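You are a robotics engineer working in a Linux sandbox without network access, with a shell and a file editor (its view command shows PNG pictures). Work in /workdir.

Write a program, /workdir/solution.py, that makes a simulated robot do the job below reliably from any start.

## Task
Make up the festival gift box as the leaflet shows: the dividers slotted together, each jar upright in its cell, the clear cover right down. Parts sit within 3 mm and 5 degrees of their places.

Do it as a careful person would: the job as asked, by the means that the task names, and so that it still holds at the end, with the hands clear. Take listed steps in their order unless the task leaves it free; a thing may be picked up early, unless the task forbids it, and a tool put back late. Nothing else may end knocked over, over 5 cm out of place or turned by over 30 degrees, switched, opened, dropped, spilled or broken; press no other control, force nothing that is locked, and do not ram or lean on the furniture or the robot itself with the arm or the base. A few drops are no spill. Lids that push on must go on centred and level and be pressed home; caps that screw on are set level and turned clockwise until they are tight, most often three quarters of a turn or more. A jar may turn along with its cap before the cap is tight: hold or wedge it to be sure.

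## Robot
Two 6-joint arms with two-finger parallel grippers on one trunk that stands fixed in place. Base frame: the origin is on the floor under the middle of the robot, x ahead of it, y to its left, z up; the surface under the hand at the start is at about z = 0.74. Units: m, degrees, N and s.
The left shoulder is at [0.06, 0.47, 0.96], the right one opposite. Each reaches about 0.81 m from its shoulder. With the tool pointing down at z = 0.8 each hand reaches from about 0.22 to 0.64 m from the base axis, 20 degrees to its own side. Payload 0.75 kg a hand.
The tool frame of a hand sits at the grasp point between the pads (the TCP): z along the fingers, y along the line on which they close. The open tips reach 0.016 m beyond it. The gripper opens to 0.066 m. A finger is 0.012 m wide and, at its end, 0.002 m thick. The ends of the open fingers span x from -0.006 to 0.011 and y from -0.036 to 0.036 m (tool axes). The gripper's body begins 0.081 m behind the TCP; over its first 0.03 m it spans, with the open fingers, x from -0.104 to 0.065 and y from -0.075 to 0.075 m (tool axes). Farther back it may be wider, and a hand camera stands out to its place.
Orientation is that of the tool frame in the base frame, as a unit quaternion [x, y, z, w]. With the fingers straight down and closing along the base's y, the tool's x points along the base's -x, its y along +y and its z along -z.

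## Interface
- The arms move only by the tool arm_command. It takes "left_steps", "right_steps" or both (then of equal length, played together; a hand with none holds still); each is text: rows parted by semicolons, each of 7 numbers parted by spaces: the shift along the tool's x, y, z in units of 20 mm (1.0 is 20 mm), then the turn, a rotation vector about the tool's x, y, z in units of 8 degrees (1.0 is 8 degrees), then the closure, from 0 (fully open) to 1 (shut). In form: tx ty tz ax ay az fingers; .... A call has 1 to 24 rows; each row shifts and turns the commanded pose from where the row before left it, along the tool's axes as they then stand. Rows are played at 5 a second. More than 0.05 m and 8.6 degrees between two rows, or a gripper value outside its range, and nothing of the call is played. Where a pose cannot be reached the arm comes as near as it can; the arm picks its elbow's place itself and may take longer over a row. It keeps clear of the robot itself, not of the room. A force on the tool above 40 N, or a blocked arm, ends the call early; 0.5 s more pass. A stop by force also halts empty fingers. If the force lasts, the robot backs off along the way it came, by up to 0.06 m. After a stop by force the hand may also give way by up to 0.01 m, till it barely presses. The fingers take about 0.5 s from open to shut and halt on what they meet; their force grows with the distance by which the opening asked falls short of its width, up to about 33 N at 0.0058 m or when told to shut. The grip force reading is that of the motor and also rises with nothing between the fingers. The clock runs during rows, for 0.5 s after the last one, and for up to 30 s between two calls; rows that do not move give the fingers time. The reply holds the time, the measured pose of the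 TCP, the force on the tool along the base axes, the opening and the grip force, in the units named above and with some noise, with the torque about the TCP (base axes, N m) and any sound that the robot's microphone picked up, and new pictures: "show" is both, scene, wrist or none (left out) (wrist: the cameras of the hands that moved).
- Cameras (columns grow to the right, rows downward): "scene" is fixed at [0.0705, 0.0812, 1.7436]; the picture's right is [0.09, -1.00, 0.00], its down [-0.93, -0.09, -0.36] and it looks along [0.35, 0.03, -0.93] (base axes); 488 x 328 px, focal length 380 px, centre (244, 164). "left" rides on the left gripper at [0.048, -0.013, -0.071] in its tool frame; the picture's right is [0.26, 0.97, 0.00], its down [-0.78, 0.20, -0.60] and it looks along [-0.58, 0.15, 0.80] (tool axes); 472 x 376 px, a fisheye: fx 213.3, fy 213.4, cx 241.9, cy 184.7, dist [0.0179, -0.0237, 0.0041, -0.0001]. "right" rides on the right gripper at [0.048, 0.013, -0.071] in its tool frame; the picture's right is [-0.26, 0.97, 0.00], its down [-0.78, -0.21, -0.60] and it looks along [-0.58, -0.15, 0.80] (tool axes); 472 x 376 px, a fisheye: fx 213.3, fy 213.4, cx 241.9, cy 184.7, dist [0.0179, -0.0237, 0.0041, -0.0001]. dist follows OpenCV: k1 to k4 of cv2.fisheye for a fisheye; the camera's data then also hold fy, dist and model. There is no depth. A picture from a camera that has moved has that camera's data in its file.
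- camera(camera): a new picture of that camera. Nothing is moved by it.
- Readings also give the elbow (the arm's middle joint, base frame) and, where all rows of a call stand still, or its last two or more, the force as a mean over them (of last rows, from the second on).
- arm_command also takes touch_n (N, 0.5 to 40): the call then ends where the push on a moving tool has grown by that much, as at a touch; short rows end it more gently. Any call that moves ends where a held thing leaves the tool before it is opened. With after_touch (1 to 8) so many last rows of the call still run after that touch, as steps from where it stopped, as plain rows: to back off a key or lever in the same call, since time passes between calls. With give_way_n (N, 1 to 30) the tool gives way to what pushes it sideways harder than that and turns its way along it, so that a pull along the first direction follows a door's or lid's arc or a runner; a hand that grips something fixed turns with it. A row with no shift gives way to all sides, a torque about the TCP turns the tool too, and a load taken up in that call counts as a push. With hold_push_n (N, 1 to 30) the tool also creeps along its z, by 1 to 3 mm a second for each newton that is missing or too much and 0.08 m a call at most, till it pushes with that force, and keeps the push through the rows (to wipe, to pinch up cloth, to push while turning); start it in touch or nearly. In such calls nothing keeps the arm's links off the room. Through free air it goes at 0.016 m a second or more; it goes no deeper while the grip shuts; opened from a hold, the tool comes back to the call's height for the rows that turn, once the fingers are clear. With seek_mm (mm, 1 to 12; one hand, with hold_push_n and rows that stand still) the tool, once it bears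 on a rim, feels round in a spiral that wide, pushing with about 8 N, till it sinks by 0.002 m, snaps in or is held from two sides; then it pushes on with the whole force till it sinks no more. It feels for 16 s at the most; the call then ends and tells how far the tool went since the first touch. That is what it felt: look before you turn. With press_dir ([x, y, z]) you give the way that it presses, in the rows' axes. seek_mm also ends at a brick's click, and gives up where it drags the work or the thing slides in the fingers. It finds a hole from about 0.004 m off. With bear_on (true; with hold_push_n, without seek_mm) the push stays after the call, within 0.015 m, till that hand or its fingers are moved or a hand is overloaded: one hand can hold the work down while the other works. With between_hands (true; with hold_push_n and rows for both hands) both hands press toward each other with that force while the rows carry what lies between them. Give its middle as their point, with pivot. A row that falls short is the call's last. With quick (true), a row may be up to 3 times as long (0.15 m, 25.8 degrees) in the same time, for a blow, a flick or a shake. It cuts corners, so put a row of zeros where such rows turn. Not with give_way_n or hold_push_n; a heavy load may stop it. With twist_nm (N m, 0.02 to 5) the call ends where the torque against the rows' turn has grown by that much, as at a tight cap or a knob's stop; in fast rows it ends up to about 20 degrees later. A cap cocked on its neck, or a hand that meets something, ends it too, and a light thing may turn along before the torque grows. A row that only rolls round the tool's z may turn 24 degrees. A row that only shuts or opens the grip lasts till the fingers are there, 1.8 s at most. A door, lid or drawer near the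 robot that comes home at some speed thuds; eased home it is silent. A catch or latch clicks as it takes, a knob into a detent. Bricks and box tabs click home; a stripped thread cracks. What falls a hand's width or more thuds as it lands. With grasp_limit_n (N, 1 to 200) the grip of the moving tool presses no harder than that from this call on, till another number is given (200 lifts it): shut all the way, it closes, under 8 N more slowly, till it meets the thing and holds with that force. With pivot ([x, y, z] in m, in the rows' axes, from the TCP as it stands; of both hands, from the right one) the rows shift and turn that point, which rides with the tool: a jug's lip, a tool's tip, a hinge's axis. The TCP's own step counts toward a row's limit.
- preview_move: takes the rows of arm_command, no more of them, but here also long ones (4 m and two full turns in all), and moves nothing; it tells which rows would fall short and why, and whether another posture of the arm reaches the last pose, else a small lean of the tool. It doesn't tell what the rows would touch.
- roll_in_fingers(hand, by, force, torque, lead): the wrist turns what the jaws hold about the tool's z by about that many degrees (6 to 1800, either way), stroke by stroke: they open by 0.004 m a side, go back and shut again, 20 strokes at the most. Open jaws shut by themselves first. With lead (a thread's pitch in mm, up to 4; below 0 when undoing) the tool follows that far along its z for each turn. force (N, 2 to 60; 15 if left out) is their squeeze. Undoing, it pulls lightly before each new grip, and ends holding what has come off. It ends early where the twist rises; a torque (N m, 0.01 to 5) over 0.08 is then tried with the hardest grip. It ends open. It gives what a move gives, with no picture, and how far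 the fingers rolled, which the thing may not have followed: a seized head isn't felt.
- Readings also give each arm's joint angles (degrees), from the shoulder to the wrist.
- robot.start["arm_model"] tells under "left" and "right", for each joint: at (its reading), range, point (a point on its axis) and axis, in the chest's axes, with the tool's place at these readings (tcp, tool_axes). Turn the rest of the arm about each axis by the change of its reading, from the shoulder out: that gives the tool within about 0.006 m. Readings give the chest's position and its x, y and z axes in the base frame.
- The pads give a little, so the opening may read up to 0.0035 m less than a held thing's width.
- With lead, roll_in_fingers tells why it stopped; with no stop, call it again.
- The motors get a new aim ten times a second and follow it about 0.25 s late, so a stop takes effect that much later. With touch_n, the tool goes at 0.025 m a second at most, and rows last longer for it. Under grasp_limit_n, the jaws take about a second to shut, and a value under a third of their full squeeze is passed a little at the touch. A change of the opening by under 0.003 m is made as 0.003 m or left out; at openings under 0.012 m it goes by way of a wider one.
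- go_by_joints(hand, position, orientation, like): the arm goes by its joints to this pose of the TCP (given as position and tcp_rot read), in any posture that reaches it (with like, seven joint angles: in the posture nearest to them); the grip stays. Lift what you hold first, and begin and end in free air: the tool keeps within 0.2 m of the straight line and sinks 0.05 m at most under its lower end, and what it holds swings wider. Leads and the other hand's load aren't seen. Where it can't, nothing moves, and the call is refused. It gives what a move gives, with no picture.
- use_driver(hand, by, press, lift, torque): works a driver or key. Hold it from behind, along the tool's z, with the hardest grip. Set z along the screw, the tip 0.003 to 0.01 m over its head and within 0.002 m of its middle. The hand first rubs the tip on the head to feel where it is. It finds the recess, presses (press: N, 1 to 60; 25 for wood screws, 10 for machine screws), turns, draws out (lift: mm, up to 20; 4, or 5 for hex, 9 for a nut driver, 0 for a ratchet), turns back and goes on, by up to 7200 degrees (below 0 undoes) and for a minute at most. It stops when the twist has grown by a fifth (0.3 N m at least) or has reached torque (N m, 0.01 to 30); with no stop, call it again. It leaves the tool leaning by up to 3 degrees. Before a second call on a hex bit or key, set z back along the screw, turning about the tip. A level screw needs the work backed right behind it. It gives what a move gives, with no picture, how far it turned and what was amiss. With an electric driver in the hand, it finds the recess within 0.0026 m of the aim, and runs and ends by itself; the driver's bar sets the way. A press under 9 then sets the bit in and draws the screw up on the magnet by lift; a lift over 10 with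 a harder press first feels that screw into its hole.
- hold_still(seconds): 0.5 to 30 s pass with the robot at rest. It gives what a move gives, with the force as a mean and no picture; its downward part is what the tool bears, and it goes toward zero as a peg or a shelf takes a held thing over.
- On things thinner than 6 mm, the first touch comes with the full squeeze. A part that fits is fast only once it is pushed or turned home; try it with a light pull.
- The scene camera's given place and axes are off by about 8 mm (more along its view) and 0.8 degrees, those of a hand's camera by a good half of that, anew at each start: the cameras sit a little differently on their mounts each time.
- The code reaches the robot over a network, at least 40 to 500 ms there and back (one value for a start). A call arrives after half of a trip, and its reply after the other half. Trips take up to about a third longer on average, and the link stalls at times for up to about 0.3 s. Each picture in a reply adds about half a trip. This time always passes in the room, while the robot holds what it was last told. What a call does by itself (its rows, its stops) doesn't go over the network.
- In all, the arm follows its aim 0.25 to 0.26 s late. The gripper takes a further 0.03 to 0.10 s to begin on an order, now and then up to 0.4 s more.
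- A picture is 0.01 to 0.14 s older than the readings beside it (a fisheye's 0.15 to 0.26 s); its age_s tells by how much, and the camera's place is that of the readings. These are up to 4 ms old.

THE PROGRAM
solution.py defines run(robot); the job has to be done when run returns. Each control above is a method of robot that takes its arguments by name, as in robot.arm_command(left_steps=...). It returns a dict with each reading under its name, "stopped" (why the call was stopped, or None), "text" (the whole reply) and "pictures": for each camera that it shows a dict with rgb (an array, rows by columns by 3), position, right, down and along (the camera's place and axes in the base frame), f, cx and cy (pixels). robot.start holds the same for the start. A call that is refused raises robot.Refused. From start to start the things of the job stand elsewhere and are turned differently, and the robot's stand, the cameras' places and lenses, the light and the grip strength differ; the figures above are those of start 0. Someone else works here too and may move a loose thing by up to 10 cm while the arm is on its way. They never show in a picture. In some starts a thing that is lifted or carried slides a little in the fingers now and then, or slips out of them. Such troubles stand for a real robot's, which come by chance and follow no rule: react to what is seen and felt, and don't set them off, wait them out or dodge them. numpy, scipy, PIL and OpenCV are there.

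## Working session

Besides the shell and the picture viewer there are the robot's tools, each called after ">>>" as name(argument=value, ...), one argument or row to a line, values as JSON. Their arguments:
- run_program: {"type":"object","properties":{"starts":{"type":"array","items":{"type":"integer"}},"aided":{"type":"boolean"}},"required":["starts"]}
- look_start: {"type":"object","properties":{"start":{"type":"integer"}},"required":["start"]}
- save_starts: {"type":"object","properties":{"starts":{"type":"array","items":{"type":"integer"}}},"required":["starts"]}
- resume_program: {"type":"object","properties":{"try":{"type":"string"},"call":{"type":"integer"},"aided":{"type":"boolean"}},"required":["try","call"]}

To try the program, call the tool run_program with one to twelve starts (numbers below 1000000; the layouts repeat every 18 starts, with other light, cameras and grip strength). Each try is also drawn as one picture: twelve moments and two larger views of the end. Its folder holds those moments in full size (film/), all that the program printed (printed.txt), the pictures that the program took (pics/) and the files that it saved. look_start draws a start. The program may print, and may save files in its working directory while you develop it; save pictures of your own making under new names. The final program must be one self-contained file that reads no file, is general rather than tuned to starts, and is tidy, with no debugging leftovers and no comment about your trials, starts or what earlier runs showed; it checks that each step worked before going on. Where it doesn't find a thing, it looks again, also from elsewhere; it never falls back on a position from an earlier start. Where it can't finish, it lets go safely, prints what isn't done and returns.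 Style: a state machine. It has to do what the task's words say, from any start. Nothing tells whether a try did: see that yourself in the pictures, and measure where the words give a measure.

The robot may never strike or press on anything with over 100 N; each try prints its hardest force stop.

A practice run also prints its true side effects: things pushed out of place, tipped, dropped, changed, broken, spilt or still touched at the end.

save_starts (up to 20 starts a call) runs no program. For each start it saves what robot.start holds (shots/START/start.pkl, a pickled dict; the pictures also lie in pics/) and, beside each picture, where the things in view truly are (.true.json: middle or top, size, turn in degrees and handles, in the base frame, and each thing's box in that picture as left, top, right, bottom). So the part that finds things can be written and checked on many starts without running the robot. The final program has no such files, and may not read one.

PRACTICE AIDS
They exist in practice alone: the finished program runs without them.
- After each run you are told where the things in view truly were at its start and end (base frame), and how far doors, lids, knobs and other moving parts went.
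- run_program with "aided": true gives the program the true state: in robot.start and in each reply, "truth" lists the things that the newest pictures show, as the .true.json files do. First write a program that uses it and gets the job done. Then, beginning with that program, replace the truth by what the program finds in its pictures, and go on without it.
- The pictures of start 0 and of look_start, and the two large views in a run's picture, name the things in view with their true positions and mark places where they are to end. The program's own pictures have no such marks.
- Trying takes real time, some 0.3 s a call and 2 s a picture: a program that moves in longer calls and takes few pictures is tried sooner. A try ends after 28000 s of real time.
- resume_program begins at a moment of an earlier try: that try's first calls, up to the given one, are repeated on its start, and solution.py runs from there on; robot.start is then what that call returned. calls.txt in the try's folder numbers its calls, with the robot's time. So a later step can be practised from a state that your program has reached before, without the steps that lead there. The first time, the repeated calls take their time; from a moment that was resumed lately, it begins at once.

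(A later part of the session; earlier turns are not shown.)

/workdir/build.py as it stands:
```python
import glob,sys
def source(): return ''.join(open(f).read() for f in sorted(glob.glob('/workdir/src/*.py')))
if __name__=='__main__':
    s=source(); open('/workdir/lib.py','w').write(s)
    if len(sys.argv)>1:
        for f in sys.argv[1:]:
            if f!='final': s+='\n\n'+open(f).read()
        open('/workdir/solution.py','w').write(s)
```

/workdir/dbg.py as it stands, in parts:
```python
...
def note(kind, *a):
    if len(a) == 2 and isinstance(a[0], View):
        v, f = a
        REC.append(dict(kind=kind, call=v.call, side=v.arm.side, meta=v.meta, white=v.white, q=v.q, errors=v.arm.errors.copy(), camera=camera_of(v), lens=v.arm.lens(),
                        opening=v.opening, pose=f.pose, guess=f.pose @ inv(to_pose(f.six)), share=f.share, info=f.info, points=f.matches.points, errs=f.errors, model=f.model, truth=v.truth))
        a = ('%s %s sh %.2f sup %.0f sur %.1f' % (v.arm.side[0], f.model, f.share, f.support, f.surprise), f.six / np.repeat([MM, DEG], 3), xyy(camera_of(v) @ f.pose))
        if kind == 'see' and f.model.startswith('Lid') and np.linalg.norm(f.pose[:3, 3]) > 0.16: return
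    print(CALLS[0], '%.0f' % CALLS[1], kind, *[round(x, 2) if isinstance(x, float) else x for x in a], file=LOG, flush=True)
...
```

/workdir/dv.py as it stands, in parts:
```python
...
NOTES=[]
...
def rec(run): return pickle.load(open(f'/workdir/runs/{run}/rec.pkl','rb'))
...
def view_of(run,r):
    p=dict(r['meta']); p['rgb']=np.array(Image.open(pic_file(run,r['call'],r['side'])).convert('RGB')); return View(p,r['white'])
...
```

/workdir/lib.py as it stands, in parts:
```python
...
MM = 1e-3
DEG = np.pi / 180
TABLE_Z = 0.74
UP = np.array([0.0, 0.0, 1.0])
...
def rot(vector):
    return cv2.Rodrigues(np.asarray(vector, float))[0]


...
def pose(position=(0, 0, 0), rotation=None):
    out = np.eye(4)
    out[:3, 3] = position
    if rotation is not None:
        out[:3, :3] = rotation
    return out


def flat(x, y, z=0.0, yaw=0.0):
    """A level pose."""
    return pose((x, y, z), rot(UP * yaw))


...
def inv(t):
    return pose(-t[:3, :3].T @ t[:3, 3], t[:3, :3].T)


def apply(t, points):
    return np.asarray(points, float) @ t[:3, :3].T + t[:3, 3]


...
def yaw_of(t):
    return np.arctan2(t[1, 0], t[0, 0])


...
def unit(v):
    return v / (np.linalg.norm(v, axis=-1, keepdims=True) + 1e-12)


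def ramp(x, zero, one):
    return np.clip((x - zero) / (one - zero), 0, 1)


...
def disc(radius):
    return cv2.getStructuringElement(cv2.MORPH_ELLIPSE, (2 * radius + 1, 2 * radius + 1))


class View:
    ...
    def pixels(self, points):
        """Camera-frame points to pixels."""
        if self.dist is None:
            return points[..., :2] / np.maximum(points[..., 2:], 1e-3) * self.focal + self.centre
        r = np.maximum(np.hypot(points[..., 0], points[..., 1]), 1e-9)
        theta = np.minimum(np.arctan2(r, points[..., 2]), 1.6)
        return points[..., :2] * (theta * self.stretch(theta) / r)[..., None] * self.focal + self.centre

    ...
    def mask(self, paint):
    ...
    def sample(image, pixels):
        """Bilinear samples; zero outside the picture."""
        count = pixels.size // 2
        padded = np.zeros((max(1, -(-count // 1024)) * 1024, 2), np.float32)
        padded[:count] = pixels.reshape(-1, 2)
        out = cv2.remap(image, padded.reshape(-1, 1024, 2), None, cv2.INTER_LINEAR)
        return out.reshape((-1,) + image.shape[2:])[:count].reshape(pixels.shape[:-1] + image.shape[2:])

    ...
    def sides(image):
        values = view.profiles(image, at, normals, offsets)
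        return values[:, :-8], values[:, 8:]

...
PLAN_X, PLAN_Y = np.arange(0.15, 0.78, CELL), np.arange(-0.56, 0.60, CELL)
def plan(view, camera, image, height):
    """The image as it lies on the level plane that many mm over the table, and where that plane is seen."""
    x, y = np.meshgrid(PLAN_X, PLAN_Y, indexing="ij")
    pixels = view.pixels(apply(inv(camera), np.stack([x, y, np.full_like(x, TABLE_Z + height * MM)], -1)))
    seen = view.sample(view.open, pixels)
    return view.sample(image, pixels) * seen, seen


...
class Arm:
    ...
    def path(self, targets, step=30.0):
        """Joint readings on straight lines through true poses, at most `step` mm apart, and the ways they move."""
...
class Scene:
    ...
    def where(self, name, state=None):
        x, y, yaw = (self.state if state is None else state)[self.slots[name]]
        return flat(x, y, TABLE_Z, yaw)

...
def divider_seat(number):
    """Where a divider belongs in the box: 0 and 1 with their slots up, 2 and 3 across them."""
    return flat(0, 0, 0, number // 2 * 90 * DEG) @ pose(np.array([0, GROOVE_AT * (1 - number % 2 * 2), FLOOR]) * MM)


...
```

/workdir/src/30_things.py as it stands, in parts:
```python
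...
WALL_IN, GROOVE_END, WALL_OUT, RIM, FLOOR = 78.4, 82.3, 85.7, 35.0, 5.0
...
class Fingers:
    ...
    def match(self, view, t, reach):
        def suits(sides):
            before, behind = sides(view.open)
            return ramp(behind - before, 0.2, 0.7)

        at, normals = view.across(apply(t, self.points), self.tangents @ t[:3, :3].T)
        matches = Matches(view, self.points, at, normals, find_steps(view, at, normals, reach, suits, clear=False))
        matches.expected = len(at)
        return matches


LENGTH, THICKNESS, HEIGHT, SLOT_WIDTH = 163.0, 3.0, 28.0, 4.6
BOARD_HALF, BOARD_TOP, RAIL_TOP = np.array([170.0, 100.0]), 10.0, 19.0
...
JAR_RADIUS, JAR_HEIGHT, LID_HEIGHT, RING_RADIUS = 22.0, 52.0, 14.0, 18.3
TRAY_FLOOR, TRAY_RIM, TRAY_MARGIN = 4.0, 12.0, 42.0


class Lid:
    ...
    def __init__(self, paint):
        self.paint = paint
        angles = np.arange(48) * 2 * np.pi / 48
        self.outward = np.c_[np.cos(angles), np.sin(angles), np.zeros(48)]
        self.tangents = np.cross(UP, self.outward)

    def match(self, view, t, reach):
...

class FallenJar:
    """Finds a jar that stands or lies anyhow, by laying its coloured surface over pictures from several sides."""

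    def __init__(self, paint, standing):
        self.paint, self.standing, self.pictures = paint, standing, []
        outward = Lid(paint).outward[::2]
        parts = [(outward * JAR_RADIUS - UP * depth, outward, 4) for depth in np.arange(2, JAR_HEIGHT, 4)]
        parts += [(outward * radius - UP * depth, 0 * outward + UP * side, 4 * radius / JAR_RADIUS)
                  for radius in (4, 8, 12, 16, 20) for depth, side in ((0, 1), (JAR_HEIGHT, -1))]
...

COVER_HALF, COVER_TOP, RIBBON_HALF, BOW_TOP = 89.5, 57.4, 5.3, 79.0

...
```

```bash
cd /workdir && python3 - <<'EOF'
p='/workdir/src/30_things.py'; s=open(p).read()
a=s.index('class FallenJar:'); b=s.index('COVER_HALF, COVER_TOP')
s=s[:a]+'''class Prism:
    """The room that a thing takes up: a rounded rectangle (mm) from the table up to its top."""

    def __init__(self, place, half, radius, top, paint=None):
        self.place, self.half, self.radius, self.top = flat(*place[:2, 3], TABLE_Z, yaw_of(place)), half, radius, top
        self.paint = paint

    def clearance(self, points):
        """How far (mm) the points are outside."""
        points = apply(inv(self.place), points) / MM
        beyond = np.abs(points[..., :2]) - self.half
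        beside = np.linalg.norm(np.maximum(beyond, 0), axis=-1) + np.minimum(beyond.max(-1), 0) - self.radius
        return np.maximum(beside, points[..., 2] - self.top)

    def outline(self, view, camera):
        """The polygon that covers it in a picture."""
        ring = np.clip(2 * CIRCLE[:, :2], -1, 1) * self.half + CIRCLE[:, :2] * (self.radius + 2)
        points = np.vstack([np.c_[ring, np.full(len(ring), height)] for height in (0, self.top + 1)]) * MM
        return cv2.convexHull(view.pixels(apply(inv(camera) @ self.place, points)).astype(np.int32))


class FallenJar:
    """Finds a jar that stands or lies anyhow, by laying its coloured surface over pictures from several sides.

    Its pose has the origin in its middle and z towards the lid."""

    def __init__(self, paint, box, others):
        self.paint, self.box, self.others, self.pictures = paint, box, others, []
        outward, end = CIRCLE[::2], JAR_HEIGHT / 2
        parts = [(outward * JAR_RADIUS + UP * height, outward, 4) for height in np.arange(2 - end, end, 4)]
        parts += [(outward * radius + UP * side * end, 0 * outward + UP * side, 4 * radius / JAR_RADIUS)
                  for radius in (4, 8, 12, 16, 20) for side in (1, -1)]
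        self.points = np.vstack([points for points, _, _ in parts]) * MM
        self.normals = np.vstack([normals * area for _, normals, area in parts])
        self.on_lid = self.points[:, 2] > (end - LID_HEIGHT) * MM

    def add(self, view, camera):
        """Takes in a picture. The other things may hide the jar, and their colours are not its own."""
        free, own = view.open.copy(), view.open.copy()
        for thing in self.others:
            for image in (free, own) if thing.paint == self.paint else (free,):
                cv2.fillConvexPoly(image, thing.outline(view, camera), 0)
        lid, body = (cv2.morphologyEx(view.mask(paint), cv2.MORPH_CLOSE, disc(2)) for paint in (self.paint, "card"))
        lid = np.maximum(lid, binary_fill_holes(lid > 0.5))
        signs = np.dstack([lid * own - (1 - lid) * free, (body * (1 - lid) - 0.5 - 0.5 * lid) * free])
        self.pictures.append((view, camera, signs))

    def rate(self, middles, axes):
        """For each guess how much of the jar's colours it covers, and how well it suits the pictures (1 at best)."""
        across = unit(np.cross(axes, [0.6, 0.8, 0]))
        frames = np.stack([across, np.cross(axes, across), axes], 1)
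        points, normals = middles[:, None] + self.points @ frames, self.normals @ frames
        exposed = self.box.clearance(points) > -8
        score, told, size = 0, 0, 1e-6
        for view, camera, signs in self.pictures:
            rays = camera[:3, 3] - points
            areas = np.maximum((rays * normals).sum(-1), 0) / np.linalg.norm(rays, axis=-1) ** 3
            found = view.sample(signs, view.pixels(apply(inv(camera), points)))
            found = np.where(self.on_lid, found[..., 0], found[..., 1])
            found = areas * np.where(exposed, found, np.maximum(found, 0))
            score, told, size = score + found.sum(1), told + np.abs(found).sum(1), size + areas.sum(1)
        sunk = ramp(TABLE_Z - points[..., 2].min(1), 2 * MM, 30 * MM)
        return score - sunk * size, score / np.maximum(told, 0.3 * size)

    def refine(self, middle, axis, doubt, swing):
        """Score, rating and pose of the best guess within about `doubt` mm and `swing` radians."""
        random, mean = np.random.RandomState(0), np.r_[middle, axis]
        covariance = np.diag(np.repeat([doubt * MM, swing], 3) ** 2)
        for _ in range(12):
            guesses = random.multivariate_normal(mean, covariance, 160)
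            guesses[:, 3:] = unit(guesses[:, 3:])
            scores, ratings = self.rate(guesses[:, :3], guesses[:, 3:])
            best = np.argsort(-scores)[:20]
            mean, covariance = guesses[best].mean(0), 0.3 * covariance + np.cov(guesses[best].T)
        axis = unit(mean[3:])
        tilt = rot(unit(np.cross(UP, axis)) * np.arccos(axis[2]))
        return scores[best].mean(), ratings[best].mean(), pose(mean[:3], tilt)

    def search(self):
        """The jar's pose, or None."""
        heights, finds = np.arange(20, 100, 10), []
        votes = [sum(plan(view, camera, np.maximum(signs.max(-1), 0), height)[0] for view, camera, signs in self.pictures)
                 for height in heights]
        votes = np.array([cv2.GaussianBlur(layer, (0, 0), 5) for layer in votes])
        for _ in range(3):
            k, i, j = np.unravel_index(votes.argmax(), votes.shape)
            middle = np.array([PLAN_X[i], PLAN_Y[j], TABLE_Z + heights[k] * MM])
            finds += [self.refine(middle, UP * side / 2, 10, 0.8) for side in (1, -1)]
            votes[:, max(i - 14, 0):i + 14, max(j - 14, 0):j + 14] = 0
        _, rating, place = max(finds, key=lambda find: find[0])
        note("fallen", self.paint, np.array([f[1] for f in finds]), rating, place[:3, 3] / MM, place[:3, 2])
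        return place if rating > 0.5 else None


'''+s[b:]
s=s.replace('''        angles = np.arange(48) * 2 * np.pi / 48
        self.outward = np.c_[np.cos(angles), np.sin(angles), np.zeros(48)]
        self.tangents = np.cross(UP, self.outward)
''','').replace("self.tangents @ t[:3, :3].T\n        near = self.outward","np.cross(UP, CIRCLE) @ t[:3, :3].T\n        near = self.outward").replace("self.outward","CIRCLE")
s=s.replace('''TRAY_FLOOR, TRAY_RIM, TRAY_MARGIN = 4.0, 12.0, 42.0
''','''TRAY_FLOOR, TRAY_RIM, TRAY_MARGIN = 4.0, 12.0, 42.0
CIRCLE = np.array([rot(UP * k * 7.5 * DEG)[:, 0] for k in range(48)])
''')
open(p,'w').write(s)
EOF
python3 build.py; cat > fj3.py <<'EOF'
import sys,re,os
from dv import *
from fj import overlay
PAINT={'a':'blue','r':'orange','g':'pink'}
def cases(run):
    R=rec(run); by={}
    for r in R: by[r['call']]=r
    calls=sorted(by); out=[]
    for l in open(f'runs/{run}/log.txt'):
        m=re.match(r'(\d+) \d+ fallen (blue|orange|pink)',l)
        if not m: continue
        c=int(m[1]); cs=[x for x in calls if x<=c][-3:]; T={}
        old=[r for r in R if r['call']<=c]
        def last(kind):
            for r in old[::-1]:
                if r['model'].startswith(kind) and r['share']>0.5: return r['camera']@r['pose']
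        for x in [x for x in calls if x<=c][-5:]:
            for t in by[x]['truth']:
                if 'jar' in t['name'] and 'tray' not in t['name']:
                    T={k:v for k,v in T.items() if np.linalg.norm(np.array(k)-t['centre'])>0.02}; T[tuple(t['centre'])]=t
        box=last('Packed'); 
        tb=[t for r in old[-60:] for t in r['truth'] if 'gift' in t['name']][-1]; shift=box[:3,3]*[1,1,0]-np.r_[tb['centre'][:2],0]
        odd=[t for t in T.values() if t['tilt']>3 or t['centre'][2]>0.775]
        others=[Prism(pose(t['centre']+shift),0,22,57,PAINT[t['name'][0]]) for t in T.values() if t not in odd]
        others+=[Prism(box@divider_seat(k),np.array([LENGTH,THICKNESS])/2,0,33) for k in range(4)]+[Prism(last('Solid:wood'),BOARD_HALF,0,RAIL_TOP),Prism(last('Cover'),COVER_HALF,0,85)]
        out.append((run,[by[x] for x in cs],m[2],Prism(box,WALL_OUT,0,RIM),others,[(np.array(t['centre'])+shift,t['tilt']) for t in odd]))
    return out
def one(case):
    run,rs,paint,box,others,odd=case
    F=FallenJar(paint,box,others)
    for r in rs: F.add(view_of(run,r),r['camera'])
    F.search(); n=NOTES[-1]; c,ax=n[4],n[5]
    d=min([(np.linalg.norm(c-p*1000),t) for p,t in odd],default=(999,0))
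    near=min([np.linalg.norm((p-rs[-1]['camera'][:3,3])[:2])*1000 for p,t in odd],default=999)
    return F,(run[:3]+run[9:],rs[-1]['call'],paint[0],round(n[3],2),round(d[0]),round(np.degrees(np.arccos(ax[2]))),d[1],round(near),c.round(),ax)
def row(case): return one(case)[1]
if __name__=='__main__':
    from multiprocessing import Pool
    C=[]
    for run in sorted(glob.glob('runs/02[37]_*')):
        cs=cases(os.path.basename(run)); C+=cs[:int(sys.argv[1])]
    t0=time.time()
    with Pool(2) as p: rows=p.map(row,C)
    pickle.dump(rows,open('fj3.pkl','wb')); print(len(rows),time.time()-t0)
    good=[r for r in rows if r[4]<12 and abs(r[5]-r[6])<20]
    print('good',len(good),np.sort([r[3] for r in good]))
    print('wrong ratings',np.sort([r[3] for r in rows if r[4]>=30])[::-1][:25])
    for r in rows:
        if r not in [] and not any(r is g for g in good) and (r[3]>0.45 or r[7]<120): print(*r[:9])
EOF
OMP_NUM_THREADS=1 timeout 570 python3 fj3.py 12
```

```text
Traceback (most recent call last):
  File "/workdir/fj3.py", line 41, in <module>
    cs=cases(os.path.basename(run)); C+=cs[:int(sys.argv[1])]
  File "/workdir/fj3.py", line 22, in cases
    tb=[t for r in old[-60:] for t in r['truth'] if 'gift' in t['name']][-1]; shift=box[:3,3]*[1,1,0]-np.r_[tb['centre'][:2],0]
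       ~~~~~~~~~~~~~~~~~~~~~~~~~~~~~~~~~~~~~~~~~~~~~~~~~~~~~~~~~~~~~~~~~^^^^
IndexError: list index out of range
```

```bash
cd /workdir && ls && wc -l src/* && cat build.py && cat src/10_geometry.py src/20_view.py
```

```text
a1.py
base0.py
build.py
c1.py
crop.py
d1.py
d2.py
d3.py
d4.sh
dbg.py
dv.py
e1.py
f1.py
fj.py
fj2.py
fj3.py
fl.py
g1.pkl
g1.py
g2.pkl
g2.py
g3.py
g4.py
k1.py
k2.py
k3.py
k4.py
kin.py
lg.py
lib.py
m1.py
mont.py
only_div.py
ov.py
pics
pv.py
runs
sheet.py
shots
skip.py
solution.py
src
src_before_fallen
start0
t1.py
t2.py
t3.py
t4.py
t5.py
test_drop.py
test_putback.py
v
vis0.py
z1.py
   75 src/10_geometry.py
  316 src/20_view.py
   35 src/25_plan.py
  315 src/30_things.py
  248 src/40_arm.py
  110 src/50_scene.py
  908 src/60_job.py
 2007 total
import glob,sys
def source(): return ''.join(open(f).read() for f in sorted(glob.glob('/workdir/src/*.py')))
if __name__=='__main__':
    s=source(); open('/workdir/lib.py','w').write(s)
    if len(sys.argv)>1:
        for f in sys.argv[1:]:
            if f!='final': s+='\n\n'+open(f).read()
        open('/workdir/solution.py','w').write(s)
import itertools

import cv2
import numpy as np
from scipy.ndimage import binary_fill_holes
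from scipy.spatial.transform import Rotation

MM = 1e-3
DEG = np.pi / 180
TABLE_Z = 0.74
UP = np.array([0.0, 0.0, 1.0])


# ---------------------------------------------------------------- poses

def rot(vector):
    return cv2.Rodrigues(np.asarray(vector, float))[0]


def rotvec(matrix):
    return Rotation.from_matrix(matrix).as_rotvec()


def pose(position=(0, 0, 0), rotation=None):
    out = np.eye(4)
    out[:3, 3] = position
    if rotation is not None:
        out[:3, :3] = rotation
    return out


def flat(x, y, z=0.0, yaw=0.0):
    """A level pose."""
    return pose((x, y, z), rot(UP * yaw))


def raised(t, height):
    return pose(UP * height * MM) @ t


def inv(t):
    return pose(-t[:3, :3].T @ t[:3, 3], t[:3, :3].T)


def apply(t, points):
    return np.asarray(points, float) @ t[:3, :3].T + t[:3, 3]


def to_pose(six):
    return pose(six[:3], rot(six[3:]))


def to_six(t):
    return np.r_[t[:3, 3], rotvec(t[:3, :3])]


def yaw_of(t):
    return np.arctan2(t[1, 0], t[0, 0])


def wrap(angle, period=2 * np.pi):
    return (angle + period / 2) % period - period / 2


def unit(v):
    return v / (np.linalg.norm(v, axis=-1, keepdims=True) + 1e-12)


def ramp(x, zero, one):
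    return np.clip((x - zero) / (one - zero), 0, 1)


def hand_down(heading=0.0, lean=0.0):
    """Fingers down with the camera looking towards heading; lean brings the wrist to the camera's side."""
    return rot(UP * heading) @ np.diag([-1.0, 1.0, -1.0]) @ rot([0, -lean, 0])


# ---------------------------------------------------------------- pictures

# Hue (degrees, in log chromaticity against the table's colour), its half width, and the saturation range.
PAINTS = {
    "red": (11, 17, 0.22, 9.0),
    "pink": (33, 14, 0.25, 0.9),
    "orange": (-33, 14, 0.40, 9.0),
    "wood": (-60, 24, 0.16, 9.0),
    "gold": (-82, 14, 0.42, 9.0),
    "card": (-63, 34, 0.28, 9.0),
    "blue": (122, 24, 0.28, 9.0),
}


def disc(radius):
    return cv2.getStructuringElement(cv2.MORPH_ELLIPSE, (2 * radius + 1, 2 * radius + 1))


class View:
    """One picture with its lens and soft colour masks."""

    def __init__(self, picture, white=None):
        self.rgb = picture["rgb"].astype(np.float32)
        self.height, self.width = self.rgb.shape[:2]
        self.focal = np.array([picture["f"], picture.get("fy", picture["f"])])
        self.centre = np.array([picture["cx"], picture["cy"]]) - 0.5
        self.dist = picture.get("dist")
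        u, _, vt = np.linalg.svd(np.array([picture["right"], picture["down"], picture["along"]]).T)
        self.read_pose = pose(picture["position"], u @ vt)
        self.soft = cv2.GaussianBlur(self.rgb, (0, 0), 0.6)
        self.white = self.table_colour() if white is None else white
        log = np.log((self.soft + 4) / (self.white + 4))
        a, b = log[..., 0] - log[..., 1], log[..., 2] - log[..., 1]
        self.hue, self.saturation = np.degrees(np.arctan2(b, a)), np.hypot(a, b)
        self.value = (self.soft / self.white).max(-1)
        self.paleness = (self.soft / self.white).min(-1).astype(np.float32)
        self.yellowness = (-a - b).astype(np.float32)
        self.masks = {}
        self.open = self.unhidden()

    def pixels(self, points):
        """Camera-frame points to pixels."""
        if self.dist is None:
            return points[..., :2] / np.maximum(points[..., 2:], 1e-3) * self.focal + self.centre
        r = np.maximum(np.hypot(points[..., 0], points[..., 1]), 1e-9)
        theta = np.minimum(np.arctan2(r, points[..., 2]), 1.6)
        return points[..., :2] * (theta * self.stretch(theta) / r)[..., None] * self.focal + self.centre

    def rays(self, pixels):
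        m = (np.asarray(pixels, float) - self.centre) / self.focal
        if self.dist is None:
            return unit(np.concatenate([m, np.ones_like(m[..., :1])], -1))
        theta = radius = np.maximum(np.linalg.norm(m, axis=-1), 1e-9)
        for _ in range(6):
            theta = radius / self.stretch(theta)
        return np.concatenate([m * (np.sin(theta) / radius)[..., None], np.cos(theta)[..., None]], -1)

    def stretch(self, theta):
        k, t2 = self.dist, theta * theta
        return 1 + t2 * (k[0] + t2 * (k[1] + t2 * (k[2] + t2 * k[3])))

    def grid(self):
        return np.stack(np.meshgrid(np.arange(self.width), np.arange(self.height)), -1)

    def table_colour(self):
        """The commonest bright, nearly grey colour where the table should be."""
        rays = self.rays(self.grid()[::3, ::3]) @ self.read_pose[:3, :3].T
        eye = self.read_pose[:3, 3]
        spots = eye + rays * ((TABLE_Z - eye[2]) / np.minimum(rays[..., 2], -1e-3))[..., None]
        colours = self.soft[::3, ::3][(np.abs(spots[..., 0] - 0.47) < 0.17) & (np.abs(spots[..., 1]) < 0.55)]
        colours = colours[np.ptp(colours, axis=1) < 0.3 * colours[:, 1]]
        colours = colours[colours[:, 1] > 0.65 * np.percentile(colours[:, 1], 90)]
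        return np.median(colours, axis=0)

    def unhidden(self):
        """1 where the picture shows the room, 0 on the black fingers and outside the lens' circle."""
        if self.dist is None:
            return np.ones(self.rgb.shape[:2], np.float32)
        grid = self.grid()
        dark = (self.value < 0.42) & (self.saturation < 0.3) | (self.value < 0.06)
        dark &= grid[..., 1] > 95
        dark = cv2.morphologyEx(dark.astype(np.uint8), cv2.MORPH_OPEN, np.ones((3, 3), np.uint8))
        outside = np.linalg.norm(grid - np.array([self.width, self.height]) / 2, axis=-1) > 0.478 * self.width
        return (1 - np.maximum(dark, outside)).astype(np.float32)

    def mask(self, paint):
        if paint not in self.masks:
            hue, spread, low, high = PAINTS[paint]
            mask = (ramp(np.abs(wrap(self.hue - hue, 360)), spread + 4, spread - 4)
                    * ramp(self.saturation, 0.7 * low, 1.3 * low)
                    * (self.saturation < high) * (self.value > 0.06)).astype(np.float32)
            if paint == "red":
                # The gold band round the box counts as box.
                closed = cv2.morphologyEx(mask, cv2.MORPH_CLOSE, disc(9))
                mask = np.maximum(mask, closed * ramp(self.saturation, 0.2, 0.3)).astype(np.float32)
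            self.masks[paint] = mask
        return self.masks[paint]

    @staticmethod
    def sample(image, pixels):
        """Bilinear samples; zero outside the picture."""
        count = pixels.size // 2
        padded = np.zeros((max(1, -(-count // 1024)) * 1024, 2), np.float32)
        padded[:count] = pixels.reshape(-1, 2)
        out = cv2.remap(image, padded.reshape(-1, 1024, 2), None, cv2.INTER_LINEAR)
        return out.reshape((-1,) + image.shape[2:])[:count].reshape(pixels.shape[:-1] + image.shape[2:])

    def across(self, points, tangents):
        """Pixels of camera-frame points, and the picture's normals to their tangents."""
        at = self.pixels(points)
        along = unit(self.pixels(points + 1e-4 * tangents) - at)
        return at, np.c_[-along[:, 1], along[:, 0]]

    def profiles(self, image, at, normals, offsets):
        along = np.c_[normals[:, 1], -normals[:, 0]][:, None]
        line = at[:, None] + offsets[None, :, None] * normals[:, None]
        return sum(self.sample(image, line + k * along) for k in (-1, 0, 1)) / 3


# ---------------------------------------------------------------- fitting models to edges

def best_peaks(strength, merit, offsets, reach):
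    """For each profile the sub-pixel offset of its best peak, and whether it has one."""
    peak = np.zeros(strength.shape, bool)
    peak[:, 1:-1] = (strength[:, 1:-1] >= strength[:, :-2]) & (strength[:, 1:-1] > strength[:, 2:])
    score = peak * merit * (np.abs(offsets) <= reach) * np.exp(-0.5 * (offsets / (0.7 * reach)) ** 2)
    rows, k = np.arange(len(score)), np.clip(score.argmax(1), 1, len(offsets) - 2)
    a, b, c = strength[rows, k - 1], strength[rows, k], strength[rows, k + 1]
    step = offsets[1] - offsets[0]
    return offsets[k] + step / 2 * (a - c) / np.minimum(a - 2 * b + c, -1e-6), score[rows, k] > 0


def find_steps(view, at, normals, reach, suits, clear=True):
    """Looks along the normals for colour steps. suits(sides) rates each place, where sides(image) gives
    the image's values just before and just behind it."""
    offsets = np.arange(-np.ceil(reach) - 3, np.ceil(reach) + 3.1, 0.5)
    colour = view.profiles(view.rgb, at, normals, offsets)
    slope = np.linalg.norm(colour[:, 2:] - colour[:, :-2], axis=-1)
    slope = (slope[:, 2:-4] + 2 * slope[:, 3:-3] + slope[:, 4:-2]) / 4

    def sides(image):
        values = view.profiles(image, at, normals, offsets)
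        return values[:, :-8], values[:, 8:]

    merit = np.sqrt(slope) * (slope > 3.5) * suits(sides)
    if clear:
        merit *= np.minimum(*sides(view.open)) > 0.7
    return best_peaks(slope, merit, offsets[4:-4], reach)


def find_lines(view, image, at, normals, reach, half_width, least):
    """Looks along the normals for thin bright lines of the image."""
    gap = int(round(2 * half_width))
    offsets = np.arange(-np.ceil(reach) - 1 - gap / 2, np.ceil(reach) + 1.1 + gap / 2, 0.5)
    values = view.profiles(image, at, normals, offsets)
    middle, before, behind = values[:, gap:-gap], values[:, :-2 * gap], values[:, 2 * gap:]
    height = middle - np.maximum(before, behind)
    seen = view.profiles(view.open, at, normals, offsets)
    merit = np.sqrt(np.maximum(height, 0)) * (height > least)
    merit *= np.minimum(seen[:, :-2 * gap], seen[:, 2 * gap:]) > 0.7
    return best_peaks(2 * middle - before - behind, merit, offsets[gap:-gap], reach)


class Matches:
    """Model points with the picture's edges that were found for them."""

    def __init__(self, view, points, at, normals, found, weights=1.0):
        shifts, good = found
        self.expected = int((view.sample(view.open, at) > 0.9).sum())
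        self.points, self.normals = points[good], normals[good]
        self.targets = at[good] + shifts[good, None] * normals[good]
        self.weights = (weights * np.ones(len(points)))[good]

    def __add__(self, other):
        for name in ("points", "normals", "targets", "weights"):
            setattr(self, name, np.concatenate([getattr(self, name), getattr(other, name)]))
        self.expected += other.expected
        return self

    def keep(self, which):
        self.expected *= which.mean() if len(which) else 1
        for name in ("points", "normals", "targets", "weights"):
            setattr(self, name, getattr(self, name)[which])
        return self

    def residuals(self, view, t):
        return ((view.pixels(apply(t, self.points)) - self.targets) * self.normals).sum(1)


class Fit:
    """A model's pose in the camera's frame, refined from a guess with a covariance.

    Corrections are shifts and turns in the model's own frame. `info` is what the picture alone tells."""

    def __init__(self, view, model, guess, covariance, reaches, start=None):
        prior = np.linalg.inv(covariance)
        self.six = np.zeros(6) if start is None else np.array(start, float)
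        for reach in reaches:
            matches = model.match(view, guess @ to_pose(self.six), reach)
            scale = max(0.35, reach / 5)
            for _ in range(4):
                error = matches.residuals(view, guess @ to_pose(self.six))
                slopes = np.stack([matches.residuals(view, guess @ to_pose(self.six + step)) - error
                                   for step in np.eye(6) * 1e-6], 1) / 1e-6
                weights = matches.weights / (1 + (error / scale) ** 2) / (2.5 * scale) ** 2
                self.info = slopes.T @ (slopes * weights[:, None])
                self.pull = self.info @ self.six - slopes.T @ (weights * error)
                self.six = np.linalg.solve(self.info + prior, self.pull)
        self.pose = guess @ to_pose(self.six)
        self.matches = matches
        self.errors = matches.residuals(view, self.pose)
        self.support = float(np.exp(-0.5 * (self.errors / 0.7) ** 2).sum())
        self.share = self.support / max(matches.expected, 1)
        self.surprise = float(self.six @ prior @ self.six)


def best_fit(view, model, guess, covariance, reaches, tries=1):
    """The best supported of several fits that begin at different places around the guess."""
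    spread = np.linalg.cholesky(covariance)
    starts = np.random.RandomState(0).randn(tries, 6) @ spread.T * 0.8
    starts[0] = 0
    fits = [Fit(view, model, guess, covariance, reaches, start) for start in starts]
    return max(fits, key=lambda fit: fit.support - fit.surprise)


def spread(*sigmas, about=(0, 0, 0)):
    """A covariance from three sigmas in mm and three in degrees, for turns about that point."""
    lever = np.eye(6)
    lever[:3, 3:] = np.cross(about, np.eye(3)).T
    return lever @ np.diag((np.array(sigmas, float) * np.repeat([MM, DEG], 3)) ** 2) @ lever.T


class Solid:
    """Blocks (low corner, high corner in mm, paint) whose visible edges are fitted to pictures.

    Blocks without paint only hide things."""

    def __init__(self, blocks, spacing=4.0):
        corners = np.array([block[:2] for block in blocks], float)
        self.low, self.high = corners.min(1) * MM, corners.max(1) * MM
        self.paints = np.array([block[2] for block in blocks] + [""])
        samples = []
        for low, high, paint in zip(self.low, self.high, self.paints):
            for axis in range(3 if paint else 0):
                count = int(np.ceil((high[axis] - low[axis]) / MM / spacing))
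                count = count if count > 2 else count + 1
                for a in (low, high):
                    for b in (low, high):
                        row = np.zeros((count, 4))
                        row[:, axis] = np.linspace(low[axis], high[axis], count + 2)[1:-1]
                        row[:, (axis + 1) % 3], row[:, (axis + 2) % 3] = a[(axis + 1) % 3], b[(axis + 2) % 3]
                        row[:, 3] = axis
                        samples.append(row)
        samples = np.unique(np.vstack(samples).round(6), axis=0)
        self.points, self.tangents = samples[:, :3], np.eye(3)[samples[:, 3].astype(int)]

    def cast(self, eye, rays):
        """Distance, paint and face axis of the first block that each ray meets."""
        inverse = (1 / np.where(np.abs(rays) < 1e-9, 1e-9, rays)).astype(np.float32).T[:, :, None]
        a = (self.low - eye).astype(np.float32).T[:, None] * inverse
        b = (self.high - eye).astype(np.float32).T[:, None] * inverse
        enter = np.minimum(a, b)
        first = enter.max(0)
        first[(first > np.maximum(a, b).min(0)) | (first < 0)] = 9
        rows, block = np.arange(len(rays)), first.argmin(1)
        distance = first[rows, block]
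        return distance, np.where(distance < 9, block, -1), enter[:, rows, block].argmax(0)

    def match(self, view, t, reach):
        every = slice(None, None, 2 if reach > 4 else 1)
        points, tangents = self.points[every], self.tangents[every]
        at, normals = view.across(apply(t, points), tangents @ t[:3, :3].T)
        eye = inv(t)[:3, 3]
        distance = np.linalg.norm(points - eye, axis=1)
        keep = (np.abs(at - view.centre) < view.centre + reach).all(1)
        keep[keep] = self.cast(eye, unit(points[keep] - eye))[0] > distance[keep] - 0.3 * MM
        points, at, normals, distance = points[keep], at[keep], normals[keep], distance[keep]
        (da, ba, fa), (db, bb, fb) = (self.cast(eye, view.rays(at + k * normals) @ t[:3, :3]) for k in (-1.2, 1.2))
        pa, pb = self.paints[ba], self.paints[bb]
        outline = pa != pb
        top_a = (fa == 2) & ((fb != 2) | (da < db - 8 * MM))
        top_b = (fb == 2) & ((fa != 2) | (db < da - 8 * MM))
        keep = outline | (top_a ^ top_b) & (pa != "") & (reach <= 8)
        keep &= np.minimum(da, db) > distance - 6 * MM
        keep &= ~((ba >= 0) & (pa == "") & (da < db)) & ~((bb >= 0) & (pb == "") & (db < da))
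        front = np.where(pa == "", pb, np.where(pb == "", pa, np.where(da < db, pa, pb)))
        sign = np.where(outline, np.where(front == pa, 1, -1), np.where(top_a, 1, -1))[keep, None]
        weights = np.where(points[:, 2] > self.low[:, 2].min() + 7 * MM, 1.0, np.where(outline, 0.6, 0.15))[keep]
        outline, front = outline[keep, None], front[keep]

        def suits(sides):
            light_a, light_b = sides(view.value)
            merit = np.zeros(light_a.shape, np.float32)
            for paint in set(front):
                a, b = sides(view.mask(paint))
                rating = np.where(outline, ramp(sign * (a - b), 0.2, 0.7),
                                  (sign * (light_a - light_b) > 0.02) * ramp(np.minimum(a, b), 0.2, 0.6))
                merit += rating * (front == paint)[:, None]
            return merit

        found = find_steps(view, at[keep], normals[keep], reach, suits)
        return Matches(view, points[keep], at[keep], normals[keep], found, weights)


class Screened:
    """A model of which only those points count that a solid (with its pose in the camera's frame) leaves in view."""

    def __init__(self, model, solid, place):
        self.model, self.solid, self.back = model, solid, inv(place)

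    def match(self, view, t, reach):
        matches = self.model.match(view, t, reach)
        rays = apply(self.back @ t, matches.points) - UP * 2 * MM - self.back[:3, 3]
        return matches.keep(self.solid.cast(self.back[:3, 3], unit(rays))[0] > np.linalg.norm(rays, axis=1) - MM)
```

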